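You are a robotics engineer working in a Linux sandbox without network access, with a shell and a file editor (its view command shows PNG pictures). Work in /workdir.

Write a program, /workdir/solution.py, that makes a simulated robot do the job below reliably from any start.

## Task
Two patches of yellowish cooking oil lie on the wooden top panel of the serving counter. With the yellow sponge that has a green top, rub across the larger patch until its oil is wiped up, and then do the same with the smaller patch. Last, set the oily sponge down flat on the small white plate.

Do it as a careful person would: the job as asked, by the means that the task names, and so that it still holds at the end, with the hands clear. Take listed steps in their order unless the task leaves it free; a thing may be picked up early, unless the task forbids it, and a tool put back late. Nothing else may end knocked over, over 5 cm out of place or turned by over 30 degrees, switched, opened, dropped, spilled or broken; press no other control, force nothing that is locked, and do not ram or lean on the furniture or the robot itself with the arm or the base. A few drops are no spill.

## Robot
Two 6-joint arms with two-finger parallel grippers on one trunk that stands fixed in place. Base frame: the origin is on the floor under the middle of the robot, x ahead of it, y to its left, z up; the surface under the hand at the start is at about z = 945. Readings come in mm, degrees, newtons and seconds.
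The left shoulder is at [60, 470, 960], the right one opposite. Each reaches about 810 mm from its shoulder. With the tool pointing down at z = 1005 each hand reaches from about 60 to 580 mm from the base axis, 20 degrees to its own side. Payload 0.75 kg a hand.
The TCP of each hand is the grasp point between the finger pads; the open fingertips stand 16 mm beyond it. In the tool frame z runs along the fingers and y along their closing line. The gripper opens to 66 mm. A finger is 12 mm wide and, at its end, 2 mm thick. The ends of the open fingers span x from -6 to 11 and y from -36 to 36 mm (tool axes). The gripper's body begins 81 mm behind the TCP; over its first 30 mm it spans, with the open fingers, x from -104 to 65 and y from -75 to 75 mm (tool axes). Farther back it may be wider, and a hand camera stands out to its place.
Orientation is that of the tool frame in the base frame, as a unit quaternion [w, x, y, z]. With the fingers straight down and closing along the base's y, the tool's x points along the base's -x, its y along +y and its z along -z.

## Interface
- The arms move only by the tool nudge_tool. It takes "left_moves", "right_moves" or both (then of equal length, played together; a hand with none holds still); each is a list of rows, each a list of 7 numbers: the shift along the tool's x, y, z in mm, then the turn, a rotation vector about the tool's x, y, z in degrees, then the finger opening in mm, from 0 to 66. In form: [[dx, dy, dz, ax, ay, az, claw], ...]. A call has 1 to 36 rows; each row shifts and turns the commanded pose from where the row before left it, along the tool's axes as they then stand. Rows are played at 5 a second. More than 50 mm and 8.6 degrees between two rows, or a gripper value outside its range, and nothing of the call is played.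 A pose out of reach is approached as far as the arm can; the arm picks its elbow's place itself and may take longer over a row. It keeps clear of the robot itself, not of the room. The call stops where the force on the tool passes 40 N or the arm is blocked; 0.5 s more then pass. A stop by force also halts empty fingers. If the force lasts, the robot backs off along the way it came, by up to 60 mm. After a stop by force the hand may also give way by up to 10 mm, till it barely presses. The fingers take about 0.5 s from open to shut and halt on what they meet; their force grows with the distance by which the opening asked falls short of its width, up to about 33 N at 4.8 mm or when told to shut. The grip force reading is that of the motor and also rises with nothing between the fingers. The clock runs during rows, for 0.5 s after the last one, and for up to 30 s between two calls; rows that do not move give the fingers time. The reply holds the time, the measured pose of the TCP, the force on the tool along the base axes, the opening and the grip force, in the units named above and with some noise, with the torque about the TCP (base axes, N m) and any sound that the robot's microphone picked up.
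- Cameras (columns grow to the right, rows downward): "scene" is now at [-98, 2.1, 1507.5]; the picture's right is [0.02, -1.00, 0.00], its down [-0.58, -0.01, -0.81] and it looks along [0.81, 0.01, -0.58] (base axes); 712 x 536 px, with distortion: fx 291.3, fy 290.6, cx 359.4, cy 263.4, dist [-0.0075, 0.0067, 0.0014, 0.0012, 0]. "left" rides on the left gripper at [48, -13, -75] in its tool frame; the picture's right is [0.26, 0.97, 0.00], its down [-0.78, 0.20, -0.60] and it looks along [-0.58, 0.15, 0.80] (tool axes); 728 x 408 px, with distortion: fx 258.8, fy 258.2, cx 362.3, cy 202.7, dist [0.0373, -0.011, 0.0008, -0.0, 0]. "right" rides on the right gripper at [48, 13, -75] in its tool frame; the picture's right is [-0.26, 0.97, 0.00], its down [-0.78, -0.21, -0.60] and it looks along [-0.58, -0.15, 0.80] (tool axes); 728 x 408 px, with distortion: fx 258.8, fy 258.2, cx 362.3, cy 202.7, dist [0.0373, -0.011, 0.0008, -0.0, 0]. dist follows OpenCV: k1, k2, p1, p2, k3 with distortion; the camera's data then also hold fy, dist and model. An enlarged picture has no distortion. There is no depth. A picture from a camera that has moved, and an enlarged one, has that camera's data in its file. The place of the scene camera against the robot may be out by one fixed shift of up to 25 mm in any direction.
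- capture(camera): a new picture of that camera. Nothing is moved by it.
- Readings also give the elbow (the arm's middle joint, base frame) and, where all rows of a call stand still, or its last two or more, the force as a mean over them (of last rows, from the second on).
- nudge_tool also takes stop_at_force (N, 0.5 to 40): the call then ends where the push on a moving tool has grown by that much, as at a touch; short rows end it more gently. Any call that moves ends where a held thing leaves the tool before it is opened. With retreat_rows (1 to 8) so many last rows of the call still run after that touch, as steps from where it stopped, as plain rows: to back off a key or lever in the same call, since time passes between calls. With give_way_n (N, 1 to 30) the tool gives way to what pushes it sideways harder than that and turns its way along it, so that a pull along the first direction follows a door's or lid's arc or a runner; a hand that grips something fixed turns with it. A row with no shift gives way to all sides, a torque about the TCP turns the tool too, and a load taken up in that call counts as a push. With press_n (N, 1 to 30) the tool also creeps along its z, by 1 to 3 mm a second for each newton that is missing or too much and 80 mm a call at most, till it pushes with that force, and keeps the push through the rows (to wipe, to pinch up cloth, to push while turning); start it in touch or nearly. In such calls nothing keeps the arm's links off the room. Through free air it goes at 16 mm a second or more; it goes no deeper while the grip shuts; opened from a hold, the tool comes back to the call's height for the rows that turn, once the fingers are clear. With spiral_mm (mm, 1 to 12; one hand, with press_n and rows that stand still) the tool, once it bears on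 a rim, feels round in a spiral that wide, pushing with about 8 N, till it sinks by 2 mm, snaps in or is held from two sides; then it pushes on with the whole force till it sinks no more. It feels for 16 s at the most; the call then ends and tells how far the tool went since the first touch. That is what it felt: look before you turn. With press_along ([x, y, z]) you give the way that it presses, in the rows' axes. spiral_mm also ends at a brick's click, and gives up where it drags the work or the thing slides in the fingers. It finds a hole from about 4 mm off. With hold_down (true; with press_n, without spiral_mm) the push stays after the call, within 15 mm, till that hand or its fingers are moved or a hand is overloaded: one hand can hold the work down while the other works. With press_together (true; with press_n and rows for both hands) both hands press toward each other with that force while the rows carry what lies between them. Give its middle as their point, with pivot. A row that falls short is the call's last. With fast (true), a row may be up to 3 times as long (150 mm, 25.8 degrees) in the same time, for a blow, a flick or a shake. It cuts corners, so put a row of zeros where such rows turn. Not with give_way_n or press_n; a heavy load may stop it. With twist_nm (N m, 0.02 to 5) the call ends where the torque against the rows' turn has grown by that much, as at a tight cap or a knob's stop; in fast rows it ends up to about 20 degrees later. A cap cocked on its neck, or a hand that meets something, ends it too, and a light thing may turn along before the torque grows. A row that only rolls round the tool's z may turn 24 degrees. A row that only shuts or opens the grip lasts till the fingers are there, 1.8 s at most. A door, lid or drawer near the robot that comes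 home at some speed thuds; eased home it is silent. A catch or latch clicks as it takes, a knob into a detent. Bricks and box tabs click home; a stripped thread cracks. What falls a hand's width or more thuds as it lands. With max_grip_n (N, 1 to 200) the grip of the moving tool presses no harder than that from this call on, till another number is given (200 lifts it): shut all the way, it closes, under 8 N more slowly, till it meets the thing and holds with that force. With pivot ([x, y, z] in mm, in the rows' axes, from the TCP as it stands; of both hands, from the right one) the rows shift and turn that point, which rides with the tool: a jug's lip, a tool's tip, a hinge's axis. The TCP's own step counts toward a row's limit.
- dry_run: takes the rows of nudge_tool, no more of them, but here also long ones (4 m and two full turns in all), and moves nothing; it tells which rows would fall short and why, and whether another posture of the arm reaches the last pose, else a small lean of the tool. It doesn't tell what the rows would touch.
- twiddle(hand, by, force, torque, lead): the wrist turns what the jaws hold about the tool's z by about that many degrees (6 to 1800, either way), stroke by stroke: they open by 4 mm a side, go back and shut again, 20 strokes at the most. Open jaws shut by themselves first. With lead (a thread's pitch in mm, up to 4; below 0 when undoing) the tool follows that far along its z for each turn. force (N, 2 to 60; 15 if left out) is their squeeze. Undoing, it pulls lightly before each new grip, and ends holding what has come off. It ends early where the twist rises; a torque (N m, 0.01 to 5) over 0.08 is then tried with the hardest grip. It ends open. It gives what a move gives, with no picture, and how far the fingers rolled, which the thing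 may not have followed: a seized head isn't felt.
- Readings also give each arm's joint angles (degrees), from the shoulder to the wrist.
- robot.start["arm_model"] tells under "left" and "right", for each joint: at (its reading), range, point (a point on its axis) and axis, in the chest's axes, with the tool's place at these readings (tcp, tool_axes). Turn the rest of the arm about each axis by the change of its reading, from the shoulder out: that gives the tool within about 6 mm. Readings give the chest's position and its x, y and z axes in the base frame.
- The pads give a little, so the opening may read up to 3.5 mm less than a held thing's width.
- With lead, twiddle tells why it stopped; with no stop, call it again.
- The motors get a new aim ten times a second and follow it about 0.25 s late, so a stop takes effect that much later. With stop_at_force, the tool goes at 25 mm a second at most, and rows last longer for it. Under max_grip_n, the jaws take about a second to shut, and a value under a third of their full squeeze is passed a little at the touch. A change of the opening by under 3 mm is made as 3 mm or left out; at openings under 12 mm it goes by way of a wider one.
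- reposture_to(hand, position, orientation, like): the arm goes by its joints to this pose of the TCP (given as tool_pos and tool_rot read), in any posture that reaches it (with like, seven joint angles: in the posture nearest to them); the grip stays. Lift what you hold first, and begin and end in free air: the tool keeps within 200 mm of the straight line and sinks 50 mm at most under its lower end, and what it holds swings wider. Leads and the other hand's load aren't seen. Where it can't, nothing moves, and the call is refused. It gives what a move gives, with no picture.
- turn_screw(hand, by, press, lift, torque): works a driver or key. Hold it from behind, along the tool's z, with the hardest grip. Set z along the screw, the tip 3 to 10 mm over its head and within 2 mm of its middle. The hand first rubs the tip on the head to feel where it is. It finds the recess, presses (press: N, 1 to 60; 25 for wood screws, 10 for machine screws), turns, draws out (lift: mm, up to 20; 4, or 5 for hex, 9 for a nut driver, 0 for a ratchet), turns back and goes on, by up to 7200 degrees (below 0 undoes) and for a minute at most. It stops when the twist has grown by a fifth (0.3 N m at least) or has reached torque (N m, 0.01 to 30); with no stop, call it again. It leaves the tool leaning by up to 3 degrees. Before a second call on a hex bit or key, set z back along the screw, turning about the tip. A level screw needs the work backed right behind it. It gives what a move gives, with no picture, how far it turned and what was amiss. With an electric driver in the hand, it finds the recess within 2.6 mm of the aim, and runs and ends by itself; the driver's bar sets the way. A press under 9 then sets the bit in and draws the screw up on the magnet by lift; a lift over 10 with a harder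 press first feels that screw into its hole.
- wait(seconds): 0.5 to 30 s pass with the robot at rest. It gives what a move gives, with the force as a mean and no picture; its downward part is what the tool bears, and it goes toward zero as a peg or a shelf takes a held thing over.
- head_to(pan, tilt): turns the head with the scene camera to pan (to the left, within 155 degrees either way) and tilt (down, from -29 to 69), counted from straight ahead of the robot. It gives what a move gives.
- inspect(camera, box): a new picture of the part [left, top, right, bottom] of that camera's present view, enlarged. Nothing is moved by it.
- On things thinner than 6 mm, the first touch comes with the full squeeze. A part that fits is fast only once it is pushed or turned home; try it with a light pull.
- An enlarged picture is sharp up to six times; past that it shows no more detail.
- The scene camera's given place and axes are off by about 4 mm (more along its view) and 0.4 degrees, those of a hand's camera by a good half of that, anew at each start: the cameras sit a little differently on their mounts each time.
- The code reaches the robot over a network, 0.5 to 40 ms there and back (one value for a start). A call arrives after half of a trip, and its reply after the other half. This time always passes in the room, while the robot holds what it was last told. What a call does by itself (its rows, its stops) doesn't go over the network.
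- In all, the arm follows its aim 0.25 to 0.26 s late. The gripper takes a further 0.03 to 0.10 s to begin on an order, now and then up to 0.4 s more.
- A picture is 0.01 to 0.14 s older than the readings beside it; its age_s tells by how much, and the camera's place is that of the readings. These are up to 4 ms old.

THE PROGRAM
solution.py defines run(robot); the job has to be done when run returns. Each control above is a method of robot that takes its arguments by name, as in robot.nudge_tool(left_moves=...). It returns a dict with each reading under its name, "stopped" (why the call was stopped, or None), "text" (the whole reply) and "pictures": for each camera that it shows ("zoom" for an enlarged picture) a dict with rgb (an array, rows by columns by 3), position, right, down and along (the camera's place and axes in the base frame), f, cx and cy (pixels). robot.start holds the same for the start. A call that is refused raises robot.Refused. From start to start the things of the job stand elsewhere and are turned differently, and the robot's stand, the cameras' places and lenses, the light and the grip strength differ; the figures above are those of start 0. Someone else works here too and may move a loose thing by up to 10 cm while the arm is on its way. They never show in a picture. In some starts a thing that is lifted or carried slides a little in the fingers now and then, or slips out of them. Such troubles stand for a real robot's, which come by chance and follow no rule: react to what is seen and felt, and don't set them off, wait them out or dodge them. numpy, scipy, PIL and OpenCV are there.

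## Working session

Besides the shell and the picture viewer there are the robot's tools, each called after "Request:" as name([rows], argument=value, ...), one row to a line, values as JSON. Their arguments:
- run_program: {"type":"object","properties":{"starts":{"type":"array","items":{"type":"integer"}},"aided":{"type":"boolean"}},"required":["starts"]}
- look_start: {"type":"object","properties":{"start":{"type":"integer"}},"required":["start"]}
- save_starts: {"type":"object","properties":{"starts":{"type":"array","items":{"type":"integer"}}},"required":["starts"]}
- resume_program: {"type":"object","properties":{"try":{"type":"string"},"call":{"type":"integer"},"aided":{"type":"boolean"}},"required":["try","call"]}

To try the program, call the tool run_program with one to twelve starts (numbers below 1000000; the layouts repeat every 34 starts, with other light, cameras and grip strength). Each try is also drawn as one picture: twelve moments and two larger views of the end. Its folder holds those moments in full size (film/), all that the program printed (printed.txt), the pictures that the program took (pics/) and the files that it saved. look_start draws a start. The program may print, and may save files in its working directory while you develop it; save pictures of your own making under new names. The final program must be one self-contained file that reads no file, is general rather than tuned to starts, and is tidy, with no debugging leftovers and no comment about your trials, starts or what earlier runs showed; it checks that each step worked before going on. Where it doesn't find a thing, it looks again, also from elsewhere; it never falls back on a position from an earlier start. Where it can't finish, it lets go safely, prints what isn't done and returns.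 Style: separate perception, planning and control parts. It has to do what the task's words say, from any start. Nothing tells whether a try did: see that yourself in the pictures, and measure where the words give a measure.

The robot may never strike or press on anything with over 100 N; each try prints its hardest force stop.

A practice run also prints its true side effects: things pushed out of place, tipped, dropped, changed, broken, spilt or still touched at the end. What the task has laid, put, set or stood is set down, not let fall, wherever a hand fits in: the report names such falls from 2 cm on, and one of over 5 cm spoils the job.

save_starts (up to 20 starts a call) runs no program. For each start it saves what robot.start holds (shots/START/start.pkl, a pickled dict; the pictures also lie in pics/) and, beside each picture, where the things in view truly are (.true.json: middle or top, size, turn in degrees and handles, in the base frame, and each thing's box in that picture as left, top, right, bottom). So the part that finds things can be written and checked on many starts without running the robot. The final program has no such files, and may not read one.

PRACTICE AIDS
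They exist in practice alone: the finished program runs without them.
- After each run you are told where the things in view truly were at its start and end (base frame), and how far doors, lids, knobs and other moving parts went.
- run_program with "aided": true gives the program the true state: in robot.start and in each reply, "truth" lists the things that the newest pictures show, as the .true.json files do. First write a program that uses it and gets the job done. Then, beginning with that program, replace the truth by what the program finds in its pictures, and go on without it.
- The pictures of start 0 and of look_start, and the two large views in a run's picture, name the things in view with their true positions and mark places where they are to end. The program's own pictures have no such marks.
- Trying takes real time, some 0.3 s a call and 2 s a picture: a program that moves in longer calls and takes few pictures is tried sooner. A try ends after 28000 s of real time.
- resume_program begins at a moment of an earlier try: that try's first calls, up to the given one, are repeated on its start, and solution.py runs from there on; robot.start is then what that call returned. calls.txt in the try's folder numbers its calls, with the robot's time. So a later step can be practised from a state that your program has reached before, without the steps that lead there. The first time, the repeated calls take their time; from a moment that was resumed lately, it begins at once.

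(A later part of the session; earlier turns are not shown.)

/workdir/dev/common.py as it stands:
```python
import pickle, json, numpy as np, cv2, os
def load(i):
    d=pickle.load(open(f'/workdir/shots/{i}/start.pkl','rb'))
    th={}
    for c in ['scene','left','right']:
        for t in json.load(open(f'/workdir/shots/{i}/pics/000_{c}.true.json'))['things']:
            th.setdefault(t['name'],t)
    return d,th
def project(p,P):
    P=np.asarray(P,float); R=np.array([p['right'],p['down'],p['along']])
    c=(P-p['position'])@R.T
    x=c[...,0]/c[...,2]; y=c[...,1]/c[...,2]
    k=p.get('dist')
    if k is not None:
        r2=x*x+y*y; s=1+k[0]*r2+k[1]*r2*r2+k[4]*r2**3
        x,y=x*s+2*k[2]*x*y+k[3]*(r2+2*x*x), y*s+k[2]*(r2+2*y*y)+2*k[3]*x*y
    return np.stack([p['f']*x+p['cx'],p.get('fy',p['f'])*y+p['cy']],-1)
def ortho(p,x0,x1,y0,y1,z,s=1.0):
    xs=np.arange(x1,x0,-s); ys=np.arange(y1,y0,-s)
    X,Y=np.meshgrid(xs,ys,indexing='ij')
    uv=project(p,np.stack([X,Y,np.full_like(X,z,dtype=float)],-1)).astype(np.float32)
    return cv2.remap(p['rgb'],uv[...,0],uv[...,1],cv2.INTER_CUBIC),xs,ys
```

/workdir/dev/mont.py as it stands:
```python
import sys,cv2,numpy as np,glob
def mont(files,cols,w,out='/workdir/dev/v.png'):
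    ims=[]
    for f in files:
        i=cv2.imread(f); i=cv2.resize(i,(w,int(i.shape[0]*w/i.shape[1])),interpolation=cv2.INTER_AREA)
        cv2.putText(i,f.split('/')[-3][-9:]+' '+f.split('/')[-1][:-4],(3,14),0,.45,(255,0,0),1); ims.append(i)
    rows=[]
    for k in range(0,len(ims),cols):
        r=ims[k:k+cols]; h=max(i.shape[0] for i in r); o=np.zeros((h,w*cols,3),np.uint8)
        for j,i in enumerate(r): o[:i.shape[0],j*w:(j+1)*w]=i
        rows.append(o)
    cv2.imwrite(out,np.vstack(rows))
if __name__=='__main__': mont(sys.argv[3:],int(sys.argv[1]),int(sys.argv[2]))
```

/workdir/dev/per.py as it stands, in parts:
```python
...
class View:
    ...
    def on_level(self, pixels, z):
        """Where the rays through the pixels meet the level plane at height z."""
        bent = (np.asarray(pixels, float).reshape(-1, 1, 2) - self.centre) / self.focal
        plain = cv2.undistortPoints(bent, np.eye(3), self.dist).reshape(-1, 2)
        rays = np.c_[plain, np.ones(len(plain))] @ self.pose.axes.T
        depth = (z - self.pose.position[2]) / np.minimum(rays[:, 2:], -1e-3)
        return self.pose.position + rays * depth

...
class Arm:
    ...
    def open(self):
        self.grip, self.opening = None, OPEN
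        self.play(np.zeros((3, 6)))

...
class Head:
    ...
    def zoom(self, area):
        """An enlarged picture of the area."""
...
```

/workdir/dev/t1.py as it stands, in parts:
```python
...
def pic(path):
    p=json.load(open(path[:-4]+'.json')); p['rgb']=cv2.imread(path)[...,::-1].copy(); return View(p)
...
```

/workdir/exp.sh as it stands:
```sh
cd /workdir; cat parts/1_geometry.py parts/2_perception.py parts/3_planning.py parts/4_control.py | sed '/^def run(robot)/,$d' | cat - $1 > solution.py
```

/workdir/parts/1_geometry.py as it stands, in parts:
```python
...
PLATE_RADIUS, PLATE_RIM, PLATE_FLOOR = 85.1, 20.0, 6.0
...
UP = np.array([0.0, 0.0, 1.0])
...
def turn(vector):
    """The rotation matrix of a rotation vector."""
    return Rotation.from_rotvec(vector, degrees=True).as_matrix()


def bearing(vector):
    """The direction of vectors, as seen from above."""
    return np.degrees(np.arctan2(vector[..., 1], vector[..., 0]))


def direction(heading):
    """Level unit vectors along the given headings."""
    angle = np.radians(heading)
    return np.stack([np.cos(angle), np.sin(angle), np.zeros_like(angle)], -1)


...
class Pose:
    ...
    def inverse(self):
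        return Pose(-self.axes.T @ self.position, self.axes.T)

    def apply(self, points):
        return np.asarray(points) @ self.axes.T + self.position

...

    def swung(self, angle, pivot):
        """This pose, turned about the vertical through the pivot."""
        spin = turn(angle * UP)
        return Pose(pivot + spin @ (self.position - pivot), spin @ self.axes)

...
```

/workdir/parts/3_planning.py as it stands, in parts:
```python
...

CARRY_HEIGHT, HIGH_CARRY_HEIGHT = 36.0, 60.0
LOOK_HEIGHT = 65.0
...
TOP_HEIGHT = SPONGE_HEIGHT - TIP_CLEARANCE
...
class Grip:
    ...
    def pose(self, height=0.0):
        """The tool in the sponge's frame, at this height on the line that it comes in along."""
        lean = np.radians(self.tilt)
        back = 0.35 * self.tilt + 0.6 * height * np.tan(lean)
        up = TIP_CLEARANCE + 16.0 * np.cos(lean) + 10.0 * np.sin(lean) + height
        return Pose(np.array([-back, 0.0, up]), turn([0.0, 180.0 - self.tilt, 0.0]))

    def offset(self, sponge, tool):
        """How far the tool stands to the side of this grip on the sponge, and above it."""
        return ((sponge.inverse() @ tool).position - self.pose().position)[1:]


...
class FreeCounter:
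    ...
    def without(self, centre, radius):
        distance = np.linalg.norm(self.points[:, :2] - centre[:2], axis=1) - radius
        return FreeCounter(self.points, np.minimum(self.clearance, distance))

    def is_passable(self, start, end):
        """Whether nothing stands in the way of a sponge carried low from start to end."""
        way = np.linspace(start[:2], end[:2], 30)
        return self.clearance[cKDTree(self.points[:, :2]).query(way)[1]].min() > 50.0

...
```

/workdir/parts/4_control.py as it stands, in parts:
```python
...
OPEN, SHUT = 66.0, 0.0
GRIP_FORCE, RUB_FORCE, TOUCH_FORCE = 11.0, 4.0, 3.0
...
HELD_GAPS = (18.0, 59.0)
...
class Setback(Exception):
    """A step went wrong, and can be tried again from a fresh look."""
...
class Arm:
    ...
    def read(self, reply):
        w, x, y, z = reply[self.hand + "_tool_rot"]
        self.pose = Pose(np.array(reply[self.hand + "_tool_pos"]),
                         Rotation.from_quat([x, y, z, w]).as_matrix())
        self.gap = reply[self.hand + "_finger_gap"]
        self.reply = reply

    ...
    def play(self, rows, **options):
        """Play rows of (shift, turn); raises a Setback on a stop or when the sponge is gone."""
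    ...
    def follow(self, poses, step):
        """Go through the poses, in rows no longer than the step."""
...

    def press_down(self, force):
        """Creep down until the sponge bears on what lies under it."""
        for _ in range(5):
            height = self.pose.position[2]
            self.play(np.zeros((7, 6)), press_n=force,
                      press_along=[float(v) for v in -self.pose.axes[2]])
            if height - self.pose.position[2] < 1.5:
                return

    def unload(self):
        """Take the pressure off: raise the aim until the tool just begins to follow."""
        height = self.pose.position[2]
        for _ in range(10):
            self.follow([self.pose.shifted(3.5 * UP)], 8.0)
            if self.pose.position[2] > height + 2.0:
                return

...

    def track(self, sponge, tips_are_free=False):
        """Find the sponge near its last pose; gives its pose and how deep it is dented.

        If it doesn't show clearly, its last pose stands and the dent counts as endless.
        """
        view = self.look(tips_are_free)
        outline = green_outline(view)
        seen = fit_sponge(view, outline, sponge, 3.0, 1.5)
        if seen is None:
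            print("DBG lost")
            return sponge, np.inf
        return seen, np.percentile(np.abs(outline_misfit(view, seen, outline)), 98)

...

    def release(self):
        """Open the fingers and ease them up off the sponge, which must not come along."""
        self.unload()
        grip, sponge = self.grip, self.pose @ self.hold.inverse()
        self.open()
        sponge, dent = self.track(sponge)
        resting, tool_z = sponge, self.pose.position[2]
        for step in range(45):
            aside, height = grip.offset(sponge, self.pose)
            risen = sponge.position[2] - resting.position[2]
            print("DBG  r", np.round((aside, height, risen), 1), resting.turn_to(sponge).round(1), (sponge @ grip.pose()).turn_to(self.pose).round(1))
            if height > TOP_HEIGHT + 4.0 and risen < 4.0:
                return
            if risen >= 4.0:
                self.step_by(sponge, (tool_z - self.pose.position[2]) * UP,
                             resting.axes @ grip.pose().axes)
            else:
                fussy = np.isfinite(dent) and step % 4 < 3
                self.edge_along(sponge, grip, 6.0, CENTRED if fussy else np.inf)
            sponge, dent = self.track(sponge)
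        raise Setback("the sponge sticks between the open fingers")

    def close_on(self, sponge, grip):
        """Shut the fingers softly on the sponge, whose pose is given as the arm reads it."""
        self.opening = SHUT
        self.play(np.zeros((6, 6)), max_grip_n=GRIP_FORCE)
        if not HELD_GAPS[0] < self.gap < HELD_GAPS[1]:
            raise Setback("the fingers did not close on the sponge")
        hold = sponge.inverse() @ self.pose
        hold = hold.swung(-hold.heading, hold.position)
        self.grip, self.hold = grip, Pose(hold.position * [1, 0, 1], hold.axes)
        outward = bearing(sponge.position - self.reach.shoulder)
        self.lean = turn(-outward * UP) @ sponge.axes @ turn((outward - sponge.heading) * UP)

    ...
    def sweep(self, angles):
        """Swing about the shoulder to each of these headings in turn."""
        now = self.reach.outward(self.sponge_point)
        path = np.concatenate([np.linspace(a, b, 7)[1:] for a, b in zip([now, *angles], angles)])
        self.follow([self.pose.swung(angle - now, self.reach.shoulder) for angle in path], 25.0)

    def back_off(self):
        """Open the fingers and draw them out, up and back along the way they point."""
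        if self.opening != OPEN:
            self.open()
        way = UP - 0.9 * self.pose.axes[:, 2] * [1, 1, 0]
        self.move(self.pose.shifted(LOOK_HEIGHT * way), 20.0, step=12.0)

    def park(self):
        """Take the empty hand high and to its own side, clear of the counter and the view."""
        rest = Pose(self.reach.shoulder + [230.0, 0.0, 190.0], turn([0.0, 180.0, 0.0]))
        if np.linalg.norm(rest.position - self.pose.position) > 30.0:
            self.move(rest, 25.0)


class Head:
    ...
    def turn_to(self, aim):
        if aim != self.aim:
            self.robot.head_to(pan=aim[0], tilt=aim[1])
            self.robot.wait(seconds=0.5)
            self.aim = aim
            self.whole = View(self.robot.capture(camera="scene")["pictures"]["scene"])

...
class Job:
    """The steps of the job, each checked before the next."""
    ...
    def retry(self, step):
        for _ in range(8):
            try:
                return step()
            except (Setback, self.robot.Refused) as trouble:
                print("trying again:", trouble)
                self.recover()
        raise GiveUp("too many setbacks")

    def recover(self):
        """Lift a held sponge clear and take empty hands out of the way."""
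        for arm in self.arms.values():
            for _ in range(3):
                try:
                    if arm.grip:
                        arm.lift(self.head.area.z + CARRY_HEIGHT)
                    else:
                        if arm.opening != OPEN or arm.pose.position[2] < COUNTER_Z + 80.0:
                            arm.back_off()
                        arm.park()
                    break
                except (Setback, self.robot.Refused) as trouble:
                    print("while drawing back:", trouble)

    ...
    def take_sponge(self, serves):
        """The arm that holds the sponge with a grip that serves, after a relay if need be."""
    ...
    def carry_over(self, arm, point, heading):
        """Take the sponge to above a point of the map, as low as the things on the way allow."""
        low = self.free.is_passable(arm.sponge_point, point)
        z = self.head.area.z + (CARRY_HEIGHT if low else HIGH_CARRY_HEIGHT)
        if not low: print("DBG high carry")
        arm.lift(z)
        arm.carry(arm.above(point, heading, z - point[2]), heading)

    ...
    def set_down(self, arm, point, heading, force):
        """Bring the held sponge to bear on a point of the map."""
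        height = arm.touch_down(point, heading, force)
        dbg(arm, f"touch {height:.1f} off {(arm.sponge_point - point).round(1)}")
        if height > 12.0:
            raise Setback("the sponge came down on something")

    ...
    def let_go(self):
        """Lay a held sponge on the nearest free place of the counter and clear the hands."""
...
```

View /workdir/dev/v.png

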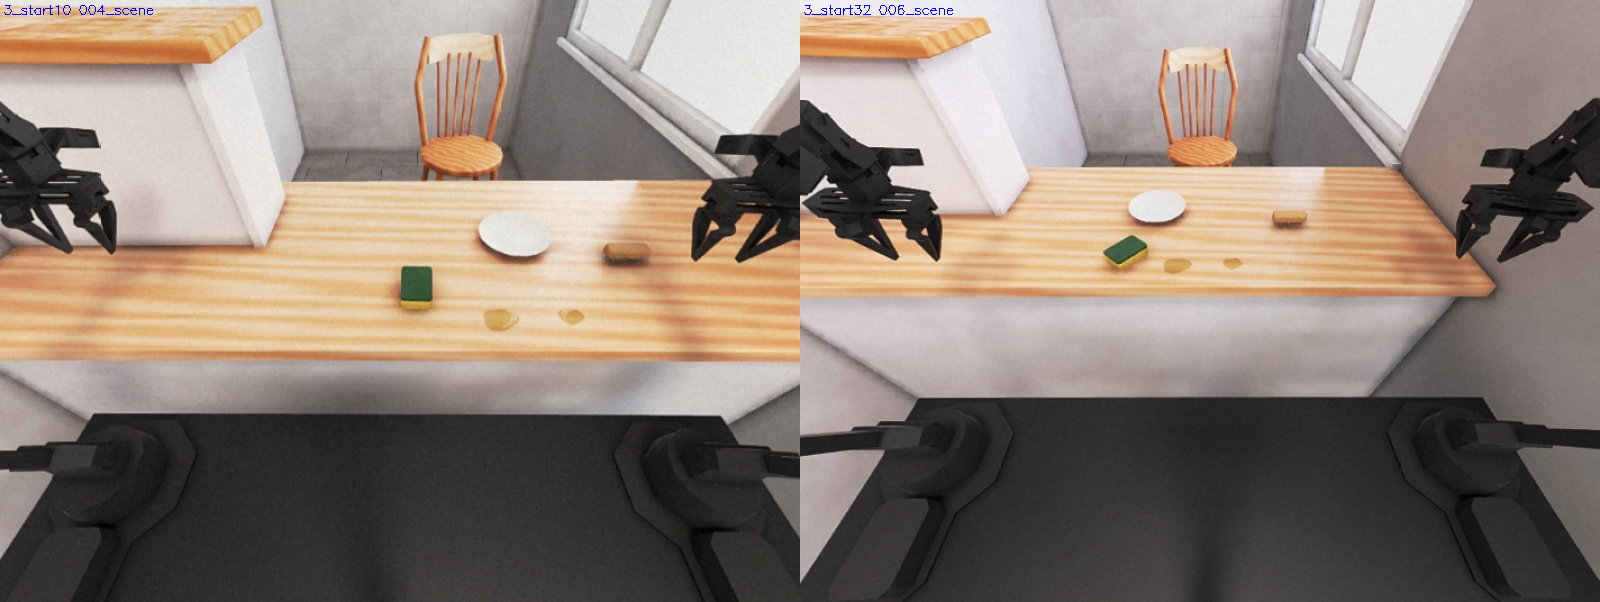

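```bash
cd /workdir/dev; python3 - <<'EOF'
from t1 import *
a=pic('../runs/013_start10/pics/004_scene.png'); b=pic('../runs/013_start32/pics/006_scene.png')
k=712/800
print('wall', a.on_level(np.array([263,247])*k,945), b.on_level(np.array([203,214])*k,945))
for z in (1200,1250,1300,1350,1400):
    pa=a.on_level(np.array([213,63])*k,z)[0]; pb=b.on_level(np.array([130,58])*k,z)[0]; print(z,pa.round(),(pb-[150,250,0]).round())
print('right wall', b.on_level(np.array([[695,290],[605,168]])*k,945))
EOF
```

```text
wall [[536.19555253 339.15545091 945.        ]] [[708.02555506 602.05677751 945.        ]]
1200 [1047.  545. 1200.] [1206.  781. 1200.]
1250 [ 844.  450. 1250.] [ 949.  600. 1250.]
1300 [ 641.  354. 1300.] [ 692.  420. 1300.]
1350 [ 439.  259. 1350.] [ 435.  239. 1350.]
1400 [ 236.  163. 1400.] [ 178.   58. 1400.]
right wall [[ 396.01599011 -676.06038562  945.        ]
 [ 998.68228327 -723.07570358  945.        ]]
```

```bash
cd /workdir; grep -vE "DBG  [rehd] " runs/013_start23/printed.txt | cut -c1-170 | head -24; python3 - <<'EOF'
import glob,json
for s in (15,16,23):
    out=[]
    for f in sorted(glob.glob(f'/workdir/runs/013_start{s}/pics/*zoom.json')):
        p=json.load(open(f)); out.append((f[-13:-10],round(p['f'])))
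    print(s,out)
EOF
```

```text
DBG level 941.9014294227318 [(array([412., -96., 942.]), np.float64(3172.0)), (array([ 421., -234.,  942.]), np.float64(1476.0))]
DBG plan Pick(grip=Grip(hand='left', tilt=45.0), heading=np.float64(-9.587638571878074), for_relay=True) [545.3  49.  941.9] 170.4 [ 692.4 -117.   941.9]
DBG gauge [13.2 25.1 -9.3] [-0.   3.5  3.6] 1
DBG plan Pick(grip=Grip(hand='left', tilt=45.0), heading=np.float64(-9.587638571878074), for_relay=True) [545.3  49.  941.9] 170.4 [ 692.4 -117.   941.9]
DBG 27.4 closed [551.1  71.7 964.7] F [-9.8, 10.2, 0.4] gap 36.7 [([558.0, 53.0, 962.0], 978.0)]
DBG 29.8 lifted [ 529.7   72.9 1000.6] F [14.7, -16.4, 0.1] gap 32.8 [([537.0, 55.0, 995.0], 1014.0)]
DBG relay [404.          48.         941.90142942] -98.86032709570611
DBG 41.4 touch 13.4 off [ 3.6 -2.3 13.4] [428.1  79.2 977.4] F [5.6, -0.9, 9.4] gap 33.1 [([422.0, 60.0, 962.0], 978.0)]
trying again: the sponge came down on something
DBG 56.4 touch -0.6 off [ 3.5 -2.1 -0.6] [468.4 -34.4 963.7] F [3.8, -6.1, 9.4] gap 33.1 [([469.0, -58.0, 962.0], 978.0)]
DBG 64.9 swept 658 96 [-10.  -12.9  -4.2] [455.4 -45.  960.1] F [0.2, -9.5, 8.1] gap 33.5 [([454.0, -70.0, 961.0], 979.0)]
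DBG 78.1 touch -0.6 off [ 4.7 -3.  -0.6] [479.4 -48.  963.7] F [3.7, -4.9, 9.2] gap 33.1 [([480.0, -72.0, 961.0], 978.0)]
DBG 86.6 swept 674 97 [-11.  -15.1  -3.8] [464.1 -59.8 960.5] F [0.8, -9.6, 8.5] gap 33.5 [([463.0, -85.0, 961.0], 979.0)]
DBG 99.2 touch -0.1 off [ 5.4 -3.7 -0.1] [460.6 -23.2 964.1] F [4.0, -4.3, 8.7] gap 33.1 [([461.0, -47.0, 962.0], 979.0)]
DBG 107.7 swept 642 94 [ -5.7 -12.3  -2.9] [449.8 -31.5 961.3] F [-2.4, -4.5, 6.4] gap 33.1 [([449.0, -57.0, 961.0], 978.0)]
DBG aside [112.  64.   0.]
DBG left 0 0
done: wipe up the larger patch
DBG relay [404.         -24.         941.90142942] -102.75772284969628
DBG 122.5 touch 12.0 off [ 2.9 -3.1 12. ] [428.4   6.4 975.9] F [8.4, -5.2, 7.9] gap 33.1 [([421.0, -15.0, 961.0], 978.0)]
DBG 134.5 released [ 428.6   30.1 1003.9] F [0.5, -0.4, -8.2] gap 65.9 [([419.0, -14.0, 961.0], 977.0)]
DBG plan Pick(grip=Grip(hand='right', tilt=20.0), heading=np.float64(79.85402576902618), for_relay=False) [409.  -18.1 941.9] 79.9 [ 692.5 -117.   941.9]
DBG gauge [14.7  2.  -1.6] [-3.7  2.9  2.5] 2
DBG plan Pick(grip=Grip(hand='right', tilt=45.0), heading=np.float64(79.85402576902618), for_relay=False) [409.  -18.1 941.9] 79.9 [ 692.5 -117.   941.9]
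15 [('007', 450), ('008', 2235), ('009', 457), ('010', 2235), ('011', 457), ('012', 1236), ('013', 457), ('014', 2068), ('015', 457), ('018', 1249), ('043', 1236), ('089', 1546), ('090', 1236), ('108', 1546), ('109', 1236), ('126', 1546), ('127', 1236), ('170', 1556), ('171', 1242), ('208', 1236), ('209', 457), ('210', 2255), ('211', 457), ('214', 1329), ('239', 1236), ('242', 1236), ('251', 1236), ('252', 2235), ('256', 1236), ('263', 1236), ('264', 2235), ('297', 1236), ('298', 457), ('299', 2235)]
16 [('007', 451), ('008', 2093), ('009', 453), ('010', 2110), ('011', 453), ('012', 1208), ('013', 453), ('014', 2112), ('015', 453), ('019', 1246), ('043', 1208), ('086', 1476), ('087', 1208), ('114', 1476), ('115', 1203), ('142', 1476), ('143', 1203), ('179', 1450), ('180', 1208), ('214', 1450), ('215', 1208), ('248', 1450), ('249', 1208), ('282', 1450), ('283', 1208), ('285', 1208), ('289', 1208), ('290', 2108), ('294', 1208), ('296', 1203), ('301', 1203), ('302', 2092), ('404', 1203), ('405', 453), ('409', 464), ('413', 483), ('417', 421), ('421', 453)]
23 [('007', 451), ('008', 2137), ('009', 452), ('010', 2137), ('011', 452), ('012', 1284), ('013', 452), ('014', 2129), ('015', 452), ('019', 1428), ('044', 1284), ('057', 1284), ('102', 1447), ('103', 1284), ('134', 1284), ('135', 452), ('136', 2138), ('137', 452), ('141', 1247), ('145', 1247), ('148', 1247), ('151', 1247), ('175', 1284), ('200', 1422), ('201', 1284), ('236', 1422), ('237', 1284), ('270', 1422), ('271', 1284), ('305', 1422), ('306', 1284), ('330', 1422), ('331', 1284), ('333', 1284), ('337', 1284), ('338', 2129), ('369', 1284), ('370', 452), ('371', 2129)]
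```

```bash
cd /workdir; R=runs/013_start; python3 dev/mont.py 3 600 ${R}15/pics/089_zoom.png ${R}16/pics/086_zoom.png ${R}16/pics/142_zoom.png ${R}16/pics/214_zoom.png ${R}16/pics/248_zoom.png ${R}23/pics/200_zoom.png ${R}23/pics/270_zoom.png ${R}23/pics/305_zoom.png ${R}23/pics/330_zoom.png
```

```text
(no output)
```

View /workdir/dev/v.png

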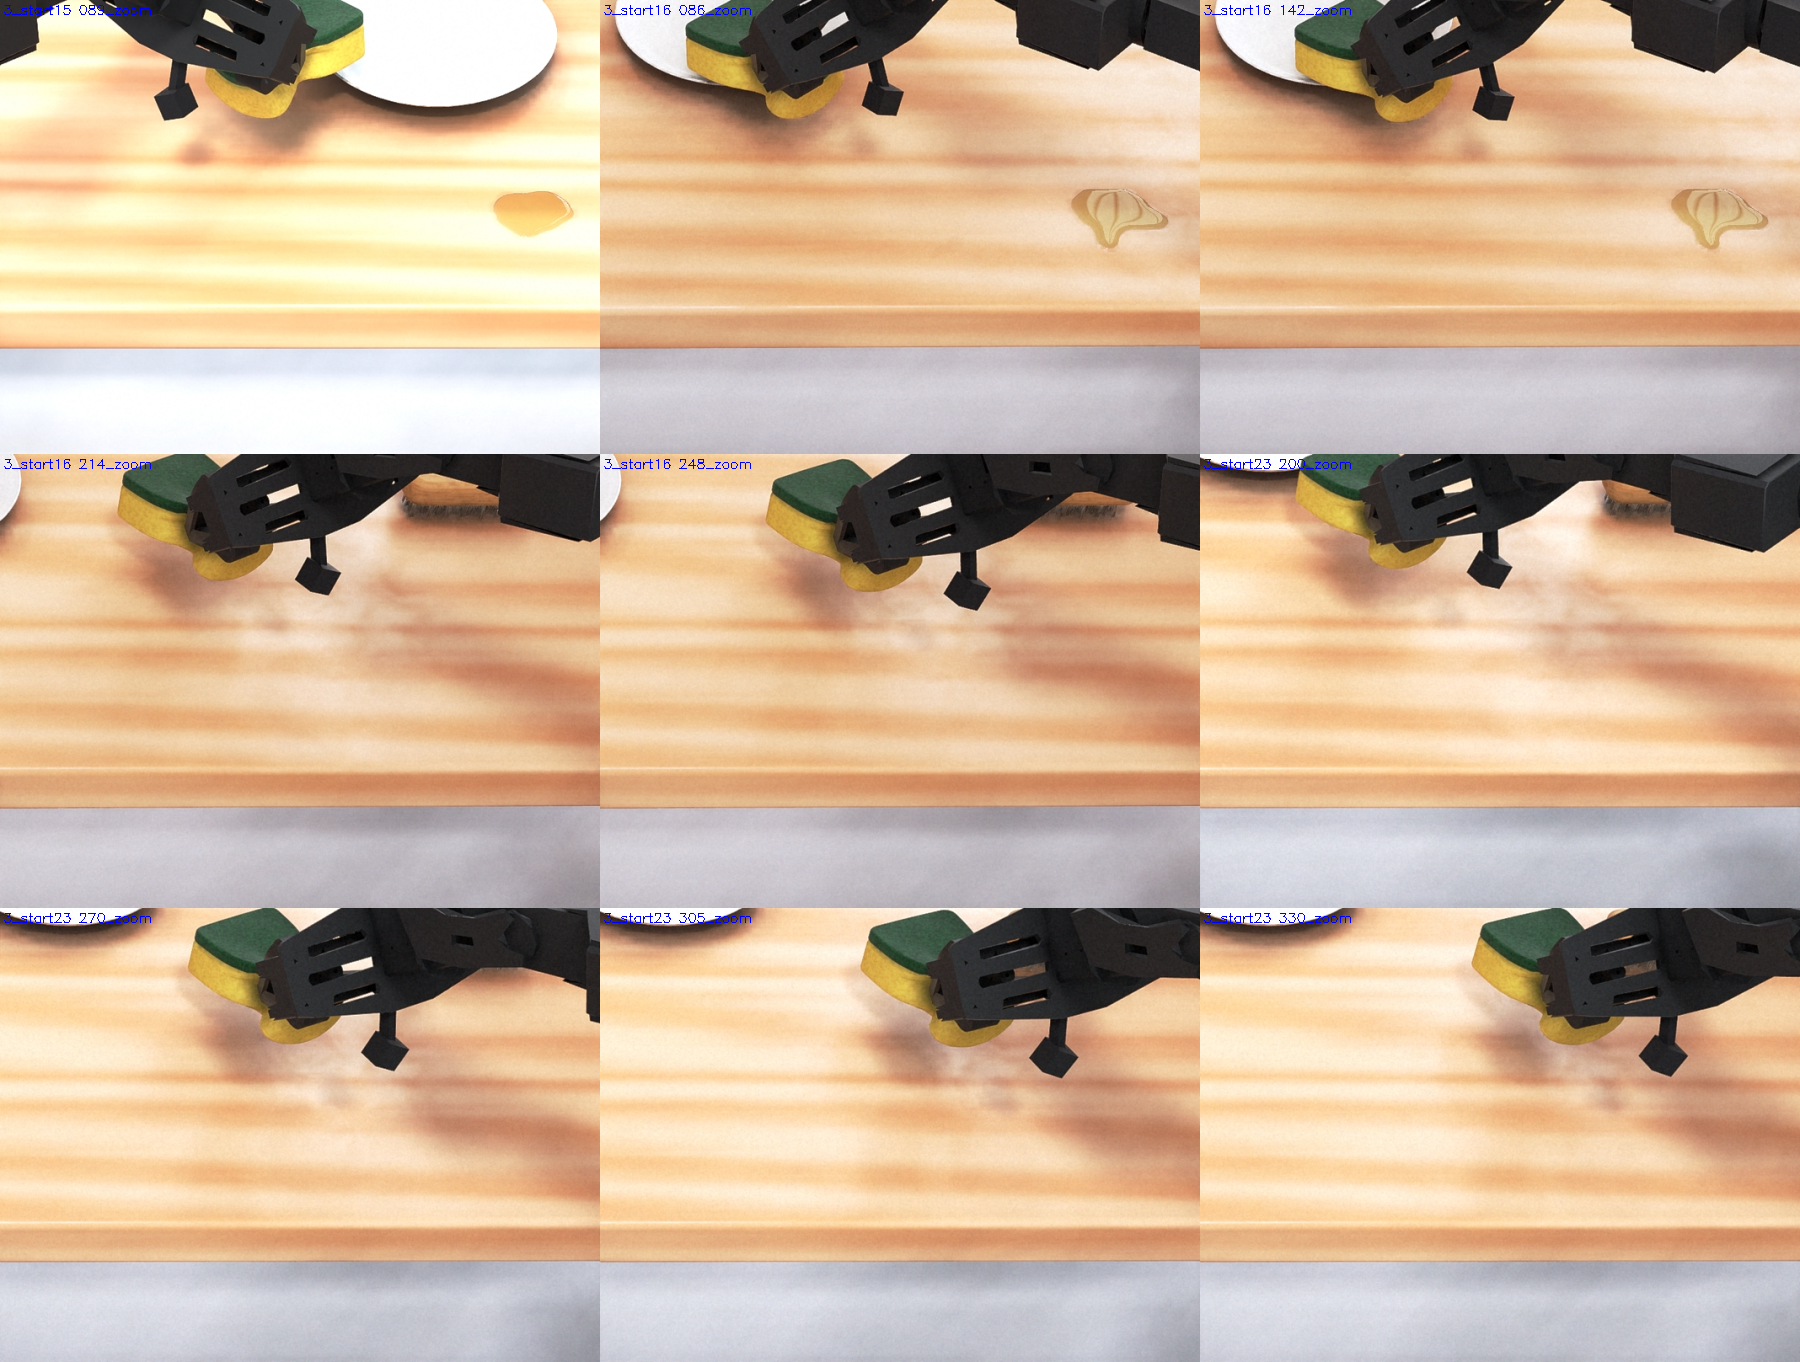

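```bash
cd /workdir; cp -r parts dev/parts_v13; python3 - <<'EOF'
import re
p='parts/4_control.py'; s=open(p).read()
a=s.index('    def release(self):'); b=s.index('    def close_on(self')
s=s[:a]+'''    def draw_out(self, sponge, grip):
        """Raise the open fingers off the sponge; gives False as soon as it comes along."""
        sponge, _ = self.track(sponge)
        resting = sponge
        for _ in range(12):
            aside, height = grip.offset(sponge, self.pose)
            risen = sponge.position[2] - resting.position[2]
            print("DBG  r", np.round((aside, height, risen), 1), resting.turn_to(sponge).round(1), (sponge @ grip.pose()).turn_to(self.pose).round(1), self.pose.position.round(1), self.reply[self.hand + "_contact_force"])
            if risen > 4.0:
                return False
            if height > TOP_HEIGHT + 4.0:
                return True
            self.hoist(4.0)
            sponge, _ = self.track(sponge)
        return False

    def release(self):
        """Let go of the sponge; if it sticks between the open fingers, seat it anew."""
        grip, hold = self.grip, self.hold
        for _ in range(4):
            self.unload()
            low = self.pose
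            self.open()
            if self.draw_out(low @ hold.inverse(), grip):
                return
            print("DBG stuck")
            self.hoist(low.position[2] - self.pose.position[2])
            self.shut()
            self.grip = grip
            self.press_down(TOUCH_FORCE)
        raise Setback("the sponge sticks between the open fingers")

'''+s[b:]
s=s.replace('''    def close_on(self, sponge, grip):
        """Shut the fingers softly on the sponge, whose pose is given as the arm reads it."""
        self.opening = SHUT
        self.play(np.zeros((6, 6)), max_grip_n=GRIP_FORCE)
        if not HELD_GAPS[0] < self.gap < HELD_GAPS[1]:
            raise Setback("the fingers did not close on the sponge")
''','''    def close_on(self, sponge, grip):
        """Take hold of the sponge, whose pose is given as the arm reads it."""
        self.shut()
''')
s=s.replace('''    def track(self, sponge''','''    def shut(self):
        self.opening = SHUT
        self.play(np.zeros((6, 6)), max_grip_n=GRIP_FORCE)
        if not HELD_GAPS[0] < self.gap < HELD_GAPS[1]:
            raise Setback("the fingers did not close on the sponge")

    def track(self, sponge''')
s=s.replace('''    def press_down(self, force):''','''    def hoist(self, rise):
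        """Raise or lower the tool by the shoulder alone, so that it doesn't stray sideways."""
        wrist = self.pose.apply(-self.reach.hand * UP)
        axis = np.cross(direction(bearing(wrist - self.reach.shoulder)), UP)
        lever = np.cross(axis, self.pose.position - self.reach.shoulder)[2]
        goal, way = self.pose.position[2] + rise, np.sign(rise)
        for _ in range(12):
            left = way * (goal - self.pose.position[2])
            if left < 1.5:
                return
            spin = way * axis * np.degrees(min(left + 1.0, 8.0) / lever)
            self.follow([self.pose.turned(spin, self.reach.shoulder)], 10.0)

    def press_down(self, force):''')
s=s.replace("self.play(np.zeros((7, 6)), press_n","self.play(np.zeros((10, 6)), press_n")
s=s.replace("hold = hold.swung(-hold.heading, hold.position)","hold = hold.turned(-hold.heading * UP, hold.position)")
s=s.replace("self.follow([self.pose.swung(angle - now, self.reach.shoulder) for angle in path], 25.0)",
 "self.follow([self.pose.turned((angle - now) * UP, self.reach.shoulder) for angle in path],\n                    25.0)")
s=s.replace("if height > 12.0:\n            raise Setback(\"the sponge came","if height > 18.0:\n            raise Setback(\"the sponge came")
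s=s.replace('''        arm.back_off()
        arm.park()

    def relay''','''        self.recover()

    def relay''')
s=s.replace("low = self.free.is_passable(arm.sponge_point, point)","low = self.free.without(self.plate, PLATE_RADIUS).is_passable(arm.sponge_point, point)")
open(p,'w').write(s)
p='parts/1_geometry.py'; s=open(p).read()
s=s.replace('''    def swung(self, angle, pivot):
        """This pose, turned about the vertical through the pivot."""
        spin = turn(angle * UP)
''','''    def turned(self, vector, pivot):
        """This pose, turned about the pivot by a rotation vector."""
        spin = turn(vector)
''')
open(p,'w').write(s)
p='parts/3_planning.py'; s=open(p).read()
s=s.replace("CARRY_HEIGHT, HIGH_CARRY_HEIGHT = 36.0, 60.0","CARRY_HEIGHT, HIGH_CARRY_HEIGHT = 38.0, 62.0")
s=s.replace("min() > 50.0","min() > 58.0")
open(p,'w').write(s)
EOF
cat > dev/e6.py <<'EOF'
def run(robot):
    job = Job(robot)
    try:
        job.retry(job.survey)
        job.retry(lambda: job.take_sponge(lambda arm: True))
        job.patches_ = job.patches
        job.patches = []
        for k in range(3):
            job.retry(job.lay_on_plate)
    except GiveUp as reason:
        job.let_go()
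        print("Stopped", reason)
    print("DBG" + " " * 3000)
EOF
sh exp.sh dev/e6.py
```

```text
(no output)
```

Request:
run_program(starts=[16,32,4,3,7,23,0,15], aided=true)

```text
start 16: the program ran to its end; ended at 275 s after 326 calls; force stops 2, the hardest at 40 N; side effects: sponge was laid on the spill, not wiped over it; picture: runs/017_start16/film.png
truly, at the start (base frame, mm): sponge middle [404.0, 41.0, 961.0]; small tea plate middle [614.0, 5.0, 955.0], turned -131.0 degrees; nail brush middle [600.0, -400.0, 962.0], turned -90.0 degrees
truly, at the end (base frame, mm): sponge middle [596.0, -1.0, 967.0]; small tea plate middle [596.0, -4.0, 955.0], turned -125.0 degrees; nail brush middle [600.0, -400.0, 962.0], turned -90.0 degrees

start 32: the program ran to its end; ended at 69 s after 90 calls; force stops 6, the hardest at 40 N; side effects: spare plate is still touched; sponge was laid on the spill, not wiped over it; picture: runs/017_start32/film.png
truly, at the start (base frame, mm): sponge middle [503.0, 188.0, 961.0]; small tea plate middle [714.0, 130.0, 955.0], turned -125.0 degrees; nail brush middle [650.0, -250.0, 962.0], turned -90.0 degrees
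truly, at the end (base frame, mm): sponge middle [683.0, 146.0, 967.0]; small tea plate middle [681.0, 145.0, 955.0], turned -128.0 degrees; nail brush middle [650.0, -250.0, 962.0], turned -90.0 degrees

start 4: the program ran to its end; ended at 229 s after 271 calls; force stops 0; side effects: sponge was laid on the spill, not wiped over it; picture: runs/017_start4/film.png
truly, at the start (base frame, mm): sponge middle [460.0, -29.0, 961.0]; small tea plate middle [556.0, -229.0, 955.0], turned -112.0 degrees; nail brush middle [500.0, -500.0, 962.0], turned -90.0 degrees
truly, at the end (base frame, mm): sponge middle [558.0, -231.0, 967.0]; small tea plate middle [556.0, -229.0, 955.0], turned -112.0 degrees; nail brush middle [500.0, -500.0, 962.0], turned -90.0 degrees

start 3: the program ran to its end; ended at 216 s after 259 calls; force stops 0; side effects: sponge was laid on the spill, not wiped over it; picture: runs/017_start3/film.png
truly, at the start (base frame, mm): sponge middle [303.0, 72.0, 961.0]; small tea plate middle [567.0, -206.0, 955.0], turned -88.0 degrees; nail brush middle [500.0, -400.0, 962.0], turned -90.0 degrees
truly, at the end (base frame, mm): sponge middle [570.0, -203.0, 967.0]; small tea plate middle [566.0, -207.0, 955.0], turned -89.0 degrees; nail brush middle [500.0, -400.0, 962.0], turned -90.0 degrees

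start 7: the program ran to its end; ended at 301 s after 342 calls; force stops 0; side effects: sponge was laid on the spill, not wiped over it; picture: runs/017_start7/film.png
truly, at the start (base frame, mm): sponge middle [479.0, 190.0, 961.0]; small tea plate middle [604.0, 16.0, 955.0], turned 16.0 degrees; nail brush middle [550.0, -350.0, 962.0], turned -90.0 degrees
truly, at the end (base frame, mm): sponge middle [598.0, 16.0, 967.0]; small tea plate middle [597.0, 23.0, 955.0], turned 17.0 degrees; nail brush middle [550.0, -350.0, 962.0], turned -90.0 degrees

start 23: the program ran to its end; ended at 238 s after 275 calls; force stops 0; side effects: sponge was laid on the spill, not wiped over it; picture: runs/017_start23/film.png
truly, at the start (base frame, mm): sponge middle [556.0, 53.0, 961.0]; small tea plate middle [702.0, -114.0, 955.0], turned 171.0 degrees; nail brush middle [600.0, -400.0, 962.0], turned -90.0 degrees
truly, at the end (base frame, mm): sponge middle [704.0, -112.0, 967.0]; small tea plate middle [702.0, -114.0, 955.0], turned 171.0 degrees; nail brush middle [600.0, -400.0, 962.0], turned -90.0 degrees

start 0: the program ran to its end; ended at 263 s after 306 calls; force stops 0; side effects: sponge was laid on the spill, not wiped over it; picture: runs/017_start0/film.png
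truly, at the start (base frame, mm): sponge middle [356.0, 199.0, 961.0]; small tea plate middle [543.0, -51.0, 955.0], turned -113.0 degrees; nail brush middle [500.0, -300.0, 962.0], turned -90.0 degrees
truly, at the end (base frame, mm): sponge middle [535.0, -45.0, 967.0]; small tea plate middle [537.0, -44.0, 955.0], turned -112.0 degrees; nail brush middle [500.0, -300.0, 962.0], turned -90.0 degrees

start 15: the program ran to its end; ended at 273 s after 295 calls; force stops 0; side effects: sponge was laid on the spill, not wiped over it; picture: runs/017_start15/film.png
truly, at the start (base frame, mm): sponge middle [469.0, 272.0, 961.0]; small tea plate middle [644.0, -23.0, 955.0], turned -88.0 degrees; nail brush middle [650.0, -250.0, 962.0], turned -90.0 degrees
truly, at the end (base frame, mm): sponge middle [644.0, -25.0, 967.0]; small tea plate middle [639.0, -27.0, 955.0], turned -87.0 degrees
```

```bash
cd /workdir; cut -c1-190 runs/017_start32/printed.txt | grep -v "DBG  [hed] "; echo; grep -v "DBG  [hed] " runs/017_start16/printed.txt | cut -c1-170 | head -80
```

```text
DBG level 948.9821124463277 [(array([473.,  66., 949.]), np.float64(3116.0)), (array([482., -72., 949.]), np.float64(1584.0))]
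DBG plan Pick(grip=Grip(hand='left', tilt=45.0), heading=np.float64(-42.06174056922691), for_relay=False) [503.5 194.4 949. ] 137.9 [715.1 138.1 949. ]
DBG gauge [-1.4 -3.2 -7.2] [-3.   0.6  0.7] 1
DBG plan Pick(grip=Grip(hand='left', tilt=45.0), heading=np.float64(-42.06174056922691), for_relay=False) [503.5 194.4 949. ] 137.9 [715.1 138.1 949. ]
DBG 29.4 closed [497.3 202.8 972.4] F [-8.5, 2.9, 1.3] gap 39.2 [([504.0, 187.0, 962.0], 978.0)]
DBG 31.9 lifted [ 479.1  217.  1010.3] F [12.4, -7.6, -0.1] gap 33.2 [([487.0, 201.0, 997.0], 1016.0)]
DBG high carry
DBG check [-0.5 -0.2  0. ]
DBG 41.6 touch -5.2 off [-0.   0.9 -5.2] [707.1 145.1 973.2] F [22.5, -10.3, 7.7] gap 33.9 [([716.0, 131.0, 967.0], 984.0)]
DBG check [-0.7  0.   0. ]
DBG held [4.1 1.1 0. ] [0. 0. 6.]
DBG  r [-0.1  7.3  0. ] [0. 0. 0.] [-0.  -0.1 -0.2] [705.7 145.6 980.8] [-5.9, 4.5, 0.5]
DBG  r [-0.7 14.3 -0.3] [ 0.1  0.4 -0.2] [-0.1 -1.  -0.4] [704.9 144.9 987.6] [-3.5, 0.3, 2.9]
DBG  r [-0.4 16.6 -0.2] [ 0.1  0.4 -0.3] [-0.2 -1.2 -0.3] [705.  145.1 989.9] [-0.3, 1.0, 0.5]
DBG  r [-0.6 29.   2.8] [ 0.1  0.3 -0.4] [-0.1 -2.3 -0.4] [ 704.2  145.2 1005.4] [-3.7, 0.9, 2.3]
DBG 51.9 released [ 704.2  145.2 1005.4] F [-3.7, 0.9, 2.3] gap 66.0 [([717.0, 131.0, 967.0], 983.0)]
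while drawing back: stopped in row 3 (left hand): the force on the tool passed its limit at 40 N (the readings are from after the stop); the commanded pose is now the measured one
while drawing back: stopped in row 3 (left hand): the force on the tool passed its limit at 40 N (the readings are from after the stop); the commanded pose is now the measured one
while drawing back: stopped in row 4 (left hand): the force on the tool passed its limit at 40 N (the readings are from after the stop); the commanded pose is now the measured one
while drawing back: stopped in row 4 (left hand): the force on the tool passed its limit at 40 N (the readings are from after the stop); the commanded pose is now the measured one
while drawing back: stopped in row 3 (left hand): the force on the tool passed its limit at 40 N (the readings are from after the stop); the commanded pose is now the measured one
while drawing back: stopped in row 4 (left hand): the force on the tool passed its limit at 40 N (the readings are from after the stop); the commanded pose is now the measured one
Stopped could not find the sponge
DBG                                                                                                                                                                                           

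DBG level 940.887834142968 [(array([430., -92., 941.]), np.float64(3244.0)), (array([ 439., -232.,  941.]), np.float64(1420.0))]
DBG plan Pick(grip=Grip(hand='right', tilt=45.0), heading=np.float64(8.06436041841124), for_relay=False) [411.7  37.6 940.9] 8.1 [622.7   3.4 940.9]
DBG gauge [-16.6  11.6   2.2] [-0.4  0.4  3.1] 2
DBG plan Pick(grip=Grip(hand='right', tilt=45.0), heading=np.float64(8.06436041841124), for_relay=False) [411.7  37.6 940.9] 8.1 [622.7   3.4 940.9]
DBG 29.7 closed [379.5  44.8 970.8] F [-2.8, -4.7, 2.9] gap 39.2 [([405.0, 41.0, 962.0], 978.0)]
DBG 32.3 lifted [ 356.2   40.7 1010.4] F [2.9, 5.4, -6.3] gap 33.2 [([382.0, 37.0, 998.0], 1016.0)]
DBG high carry
DBG check [-1.  -0.7  0. ]
DBG 43.0 touch 4.2 off [ 3.3 -0.4  4.2] [597.7   2.6 980.9] F [24.1, 20.6, 12.2] gap 34.0 [([614.0, 11.0, 967.0], 984.0)]
DBG check [-0.3 -1.8  0. ]
DBG held [0.9 4.6 0. ] [0. 0. 6.]
DBG  r [ 0.3 -1.   0. ] [0. 0. 0.] [-0.6  3.7 -0.2] [594.2   3.5 982.4] [14.0, 12.5, 6.9]
DBG  r [0.3 5.9 0.2] [0.1 0.2 0.1] [-0.5  3.2 -0.2] [593.7   3.3 989.6] [4.7, 4.9, 2.7]
trying again: stopped in row 2 (right hand): the force on the tool passed its limit at 40 N (the readings are from after the stop); the commanded pose is now the measured
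while drawing back: stopped in row 3 (right hand): the force on the tool passed its limit at 40 N (the readings are from after the stop); the commanded pose is now the me
DBG plan Pick(grip=Grip(hand='right', tilt=50.0), heading=np.float64(38.441260051228596), for_relay=False) [616.8  10.3 947.4] 38.4 [622.3   3.  940.9]
DBG gauge [-9.5  6.2 12. ] [-1.4 -2.4  2. ] 4
DBG plan Pick(grip=Grip(hand='right', tilt=50.0), heading=np.float64(38.441260051228596), for_relay=False) [616.8  10.3 947.4] 38.4 [622.3   3.  940.9]
DBG 82.2 closed [595.6   4.3 984.8] F [-15.2, -13.9, 0.0] gap 41.6 [([610.0, 12.0, 968.0], 984.0)]
DBG 85.2 lifted [ 578.5  -11.  1016.2] F [22.7, 21.5, 2.2] gap 36.0 [([593.0, -3.0, 997.0], 1014.0)]
DBG high carry
DBG check [0.2 0.4 0. ]
DBG 95.9 touch -0.8 off [ 3.7  1.6 -0.8] [599.9  -2.7 983.1] F [8.7, 6.8, 8.6] gap 36.4 [([614.0, 6.0, 968.0], 984.0)]
DBG check [ 0.6 -0.8  0. ]
DBG held [6.1 2.9 0. ] [0. 0. 6.]
DBG  r [0.5 1.8 0. ] [0. 0. 0.] [1.3 1.9 0.7] [598.2  -4.  985.5] [-19.8, -19.4, -5.0]
DBG  r [0.3 3.5 0.6] [-0.2 -0.4 -1.1] [0.2 2.3 0.3] [597.8  -3.8 987.6] [-0.4, -0.4, -6.3]
DBG  r [-0.3  9.1 -0.3] [-0.3  1.5 -0.5] [ 0.6 -0.2  0.6] [598.   -3.8 993. ] [27.0, 22.9, 3.1]
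DBG  r [-0.5 12.6 -0.2] [-0.3  1.6 -0.3] [ 0.9 -0.6  0.6] [597.9  -4.3 996.5] [20.7, 17.0, 0.8]
DBG  r [ 0.7 17.   0. ] [-0.4  1.8 -0.5] [ 0.2 -1.1  0.6] [ 596.4   -3.  1001.3] [16.0, 13.6, -1.1]
DBG  r [-0.2 22.4  0.4] [-0.4  1.8 -0.5] [ 0.4 -1.9  1. ] [ 597.2   -3.1 1007.1] [24.7, 22.1, 2.4]
DBG  r [-0.2 27.5  0.5] [-0.4  1.9 -0.5] [ 0.4 -2.4  0.9] [ 596.7   -3.6 1012.2] [19.7, 18.4, 0.9]
DBG 113.1 released [ 596.7   -3.6 1012.2] F [19.7, 18.4, 0.9] gap 66.0 [([612.0, 7.0, 967.0], 983.0)]
DBG final 3.17799662190725 0.6012093131302779 [1.  3.  6.5]
DBG plan Pick(grip=Grip(hand='right', tilt=50.0), heading=np.float64(39.82440696130578), for_relay=False) [619.8   4.7 947.4] 39.8 [618.8   1.8 940.9]
DBG gauge [-8.6  5.6 12.4] [-1.5 -2.4  2. ] 7
DBG plan Pick(grip=Grip(hand='right', tilt=50.0), heading=np.float64(39.82440696130578), for_relay=False) [619.8   4.7 947.4] 39.8 [618.8   1.8 940.9]
DBG 146.7 closed [597.6  -4.2 985.2] F [-3.2, -2.5, 1.9] gap 38.4 [([615.0, 7.0, 968.0], 985.0)]
DBG 149.8 lifted [ 579.2  -18.7 1012.8] F [7.3, 9.0, -4.5] gap 34.4 [([597.0, -7.0, 993.0], 1011.0)]
DBG high carry
DBG check [-0.9  1.4  0. ]
DBG 164.2 touch -3.7 off [ 3.9  2.9 -3.7] [592.6   1.2 980.5] F [8.8, 7.3, 11.5] gap 34.4 [([610.0, 13.0, 967.0], 984.0)]
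DBG check [-0.3  0.3  0. ]
DBG held [ 1.4 10.2  0. ] [0. 0. 6.]
DBG high carry
DBG check [-12.   -3.6   0. ]
trying again: the plate has been moved
DBG high carry
DBG check [ 0.8 -0.2  0. ]
DBG 181.4 touch -1.4 off [ 1.7  3.4 -1.4] [577.6  -9.8 982.9] F [5.6, 4.1, 7.9] gap 34.4 [([595.0, 2.0, 968.0], 984.0)]
DBG check [ 0.7 -1.4  0. ]
DBG held [-1.4  3.1  0. ] [0. 0. 6.]
DBG  r [3.9 3.2 0. ] [0. 0. 0.] [ 0.9 -4.1  0.5] [576.8 -11.  988.1] [-17.2, -15.5, -5.4]
DBG  r [ 0.5  7.6 -0.4] [ 0.  -4.6 -1. ] [-0.2  0.7 -0.3] [575.8 -10.  991. ] [-5.3, -4.8, -8.6]
DBG  r [ 0.7 13.6 -0.2] [-0.3 -4.4 -1.2] [-0.8 -0.5 -0. ] [576.   -9.1 997.3] [14.2, 14.0, -0.5]
DBG  r [-0.4 16.6  0.8] [-0.1 -4.4 -1.3] [-0.4 -0.7  0. ] [ 576.1  -10.5 1001.3] [22.2, 18.2, 1.1]
DBG  r [ 1.  24.1  0.7] [-0.2 -4.2 -0.7] [-0.3 -1.3  0.3] [ 574.3  -10.5 1008.7] [7.8, 8.0, -3.1]
DBG  r [ 0.9 26.1  0.6] [-0.2 -4.2 -0.7] [-0.3 -1.5  0.2] [ 574.4  -10.5 1010.7] [3.7, 3.6, -6.2]
DBG  r [-0.9 36.8  0.7] [-0.3 -4.  -0.8] [ 0.1 -3.1  0.4] [ 575.6  -11.7 1021.5] [23.2, 19.6, 3.7]
DBG 199.4 released [ 575.6  -11.7 1021.5] F [23.2, 19.6, 3.7] gap 66.0 [([594.0, 2.0, 967.0], 983.0)]
DBG final 7.603011679693905 0.6524984559431746 [-6.9  3.2  6.5]
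DBG plan Pick(grip=Grip(hand='right', tilt=50.0), heading=np.float64(40.342387553559746), for_relay=False) [ 6.012e+02 -2.000e-01  9.474e+02] 40.3 [608.1  -3.4 940.9]
DBG gauge [-9.   6.6 13.3] [-1.5 -2.6  1.8] 10
DBG plan Pick(grip=Grip(hand='right', tilt=50.0), heading=np.float64(40.342387553559746), for_relay=False) [ 6.012e+02 -2.000e-01  9.474e+02] 40.3 [608.1  -3.4 940.9]
DBG 225.0 closed [579.8  -7.7 985.7] F [-11.7, -10.7, -1.2] gap 39.6 [([596.0, 3.0, 968.0], 985.0)]
DBG 228.4 lifted [ 562.8  -23.9 1016.9] F [8.9, 8.5, -2.8] gap 48.0 [([579.0, -14.0, 999.0], 1016.0)]
DBG high carry
DBG check [-0.5  1.1  0. ]
DBG 239.2 touch -1.4 off [ 3.2  1.8 -1.4] [584.2  -6.1 983.4] F [4.1, 3.8, 8.4] gap 35.6 [([601.0, 5.0, 968.0], 984.0)]
DBG check [-0.3 -0.   0. ]
DBG held [3.9 7.3 0. ] [0. 0. 6.]
DBG high carry
DBG check [-4.3 -1.2  0. ]
DBG 251.7 touch -0.6 off [ 2.1  3.2 -0.6] [580.4 -10.6 984.3] F [3.4, 4.9, 8.8] gap 35.6 [([596.0, 0.0, 968.0], 984.0)]
DBG check [-3.9 -2.3  0. ]
DBG held [-0.8  3.   0. ] [0. 0. 6.]
DBG  r [1. 4. 0.] [0. 0. 0.] [ 2.  -3.6  1. ] [579.9 -11.6 986.7] [2.6, 1.8, 2.8]
DBG  r [-0.1 10.1  2.2] [-0.6 -3.7 -2.6] [-0.5 -0.4 -0.1] [579.4 -12.1 993.9] [17.1, 17.2, 0.4]
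DBG  r [-0.1 15.9  2.6] [-0.6 -3.5 -2.6] [-0.4 -1.2 -0.1] [ 579.   -12.4 1000.1] [21.1, 19.9, 1.8]
DBG  r [-0.4 18.   3.3] [-0.7 -3.5 -2.5] [-0.3 -1.4 -0.2] [ 578.8  -12.7 1002.9] [20.3, 16.7, 1.0]
```

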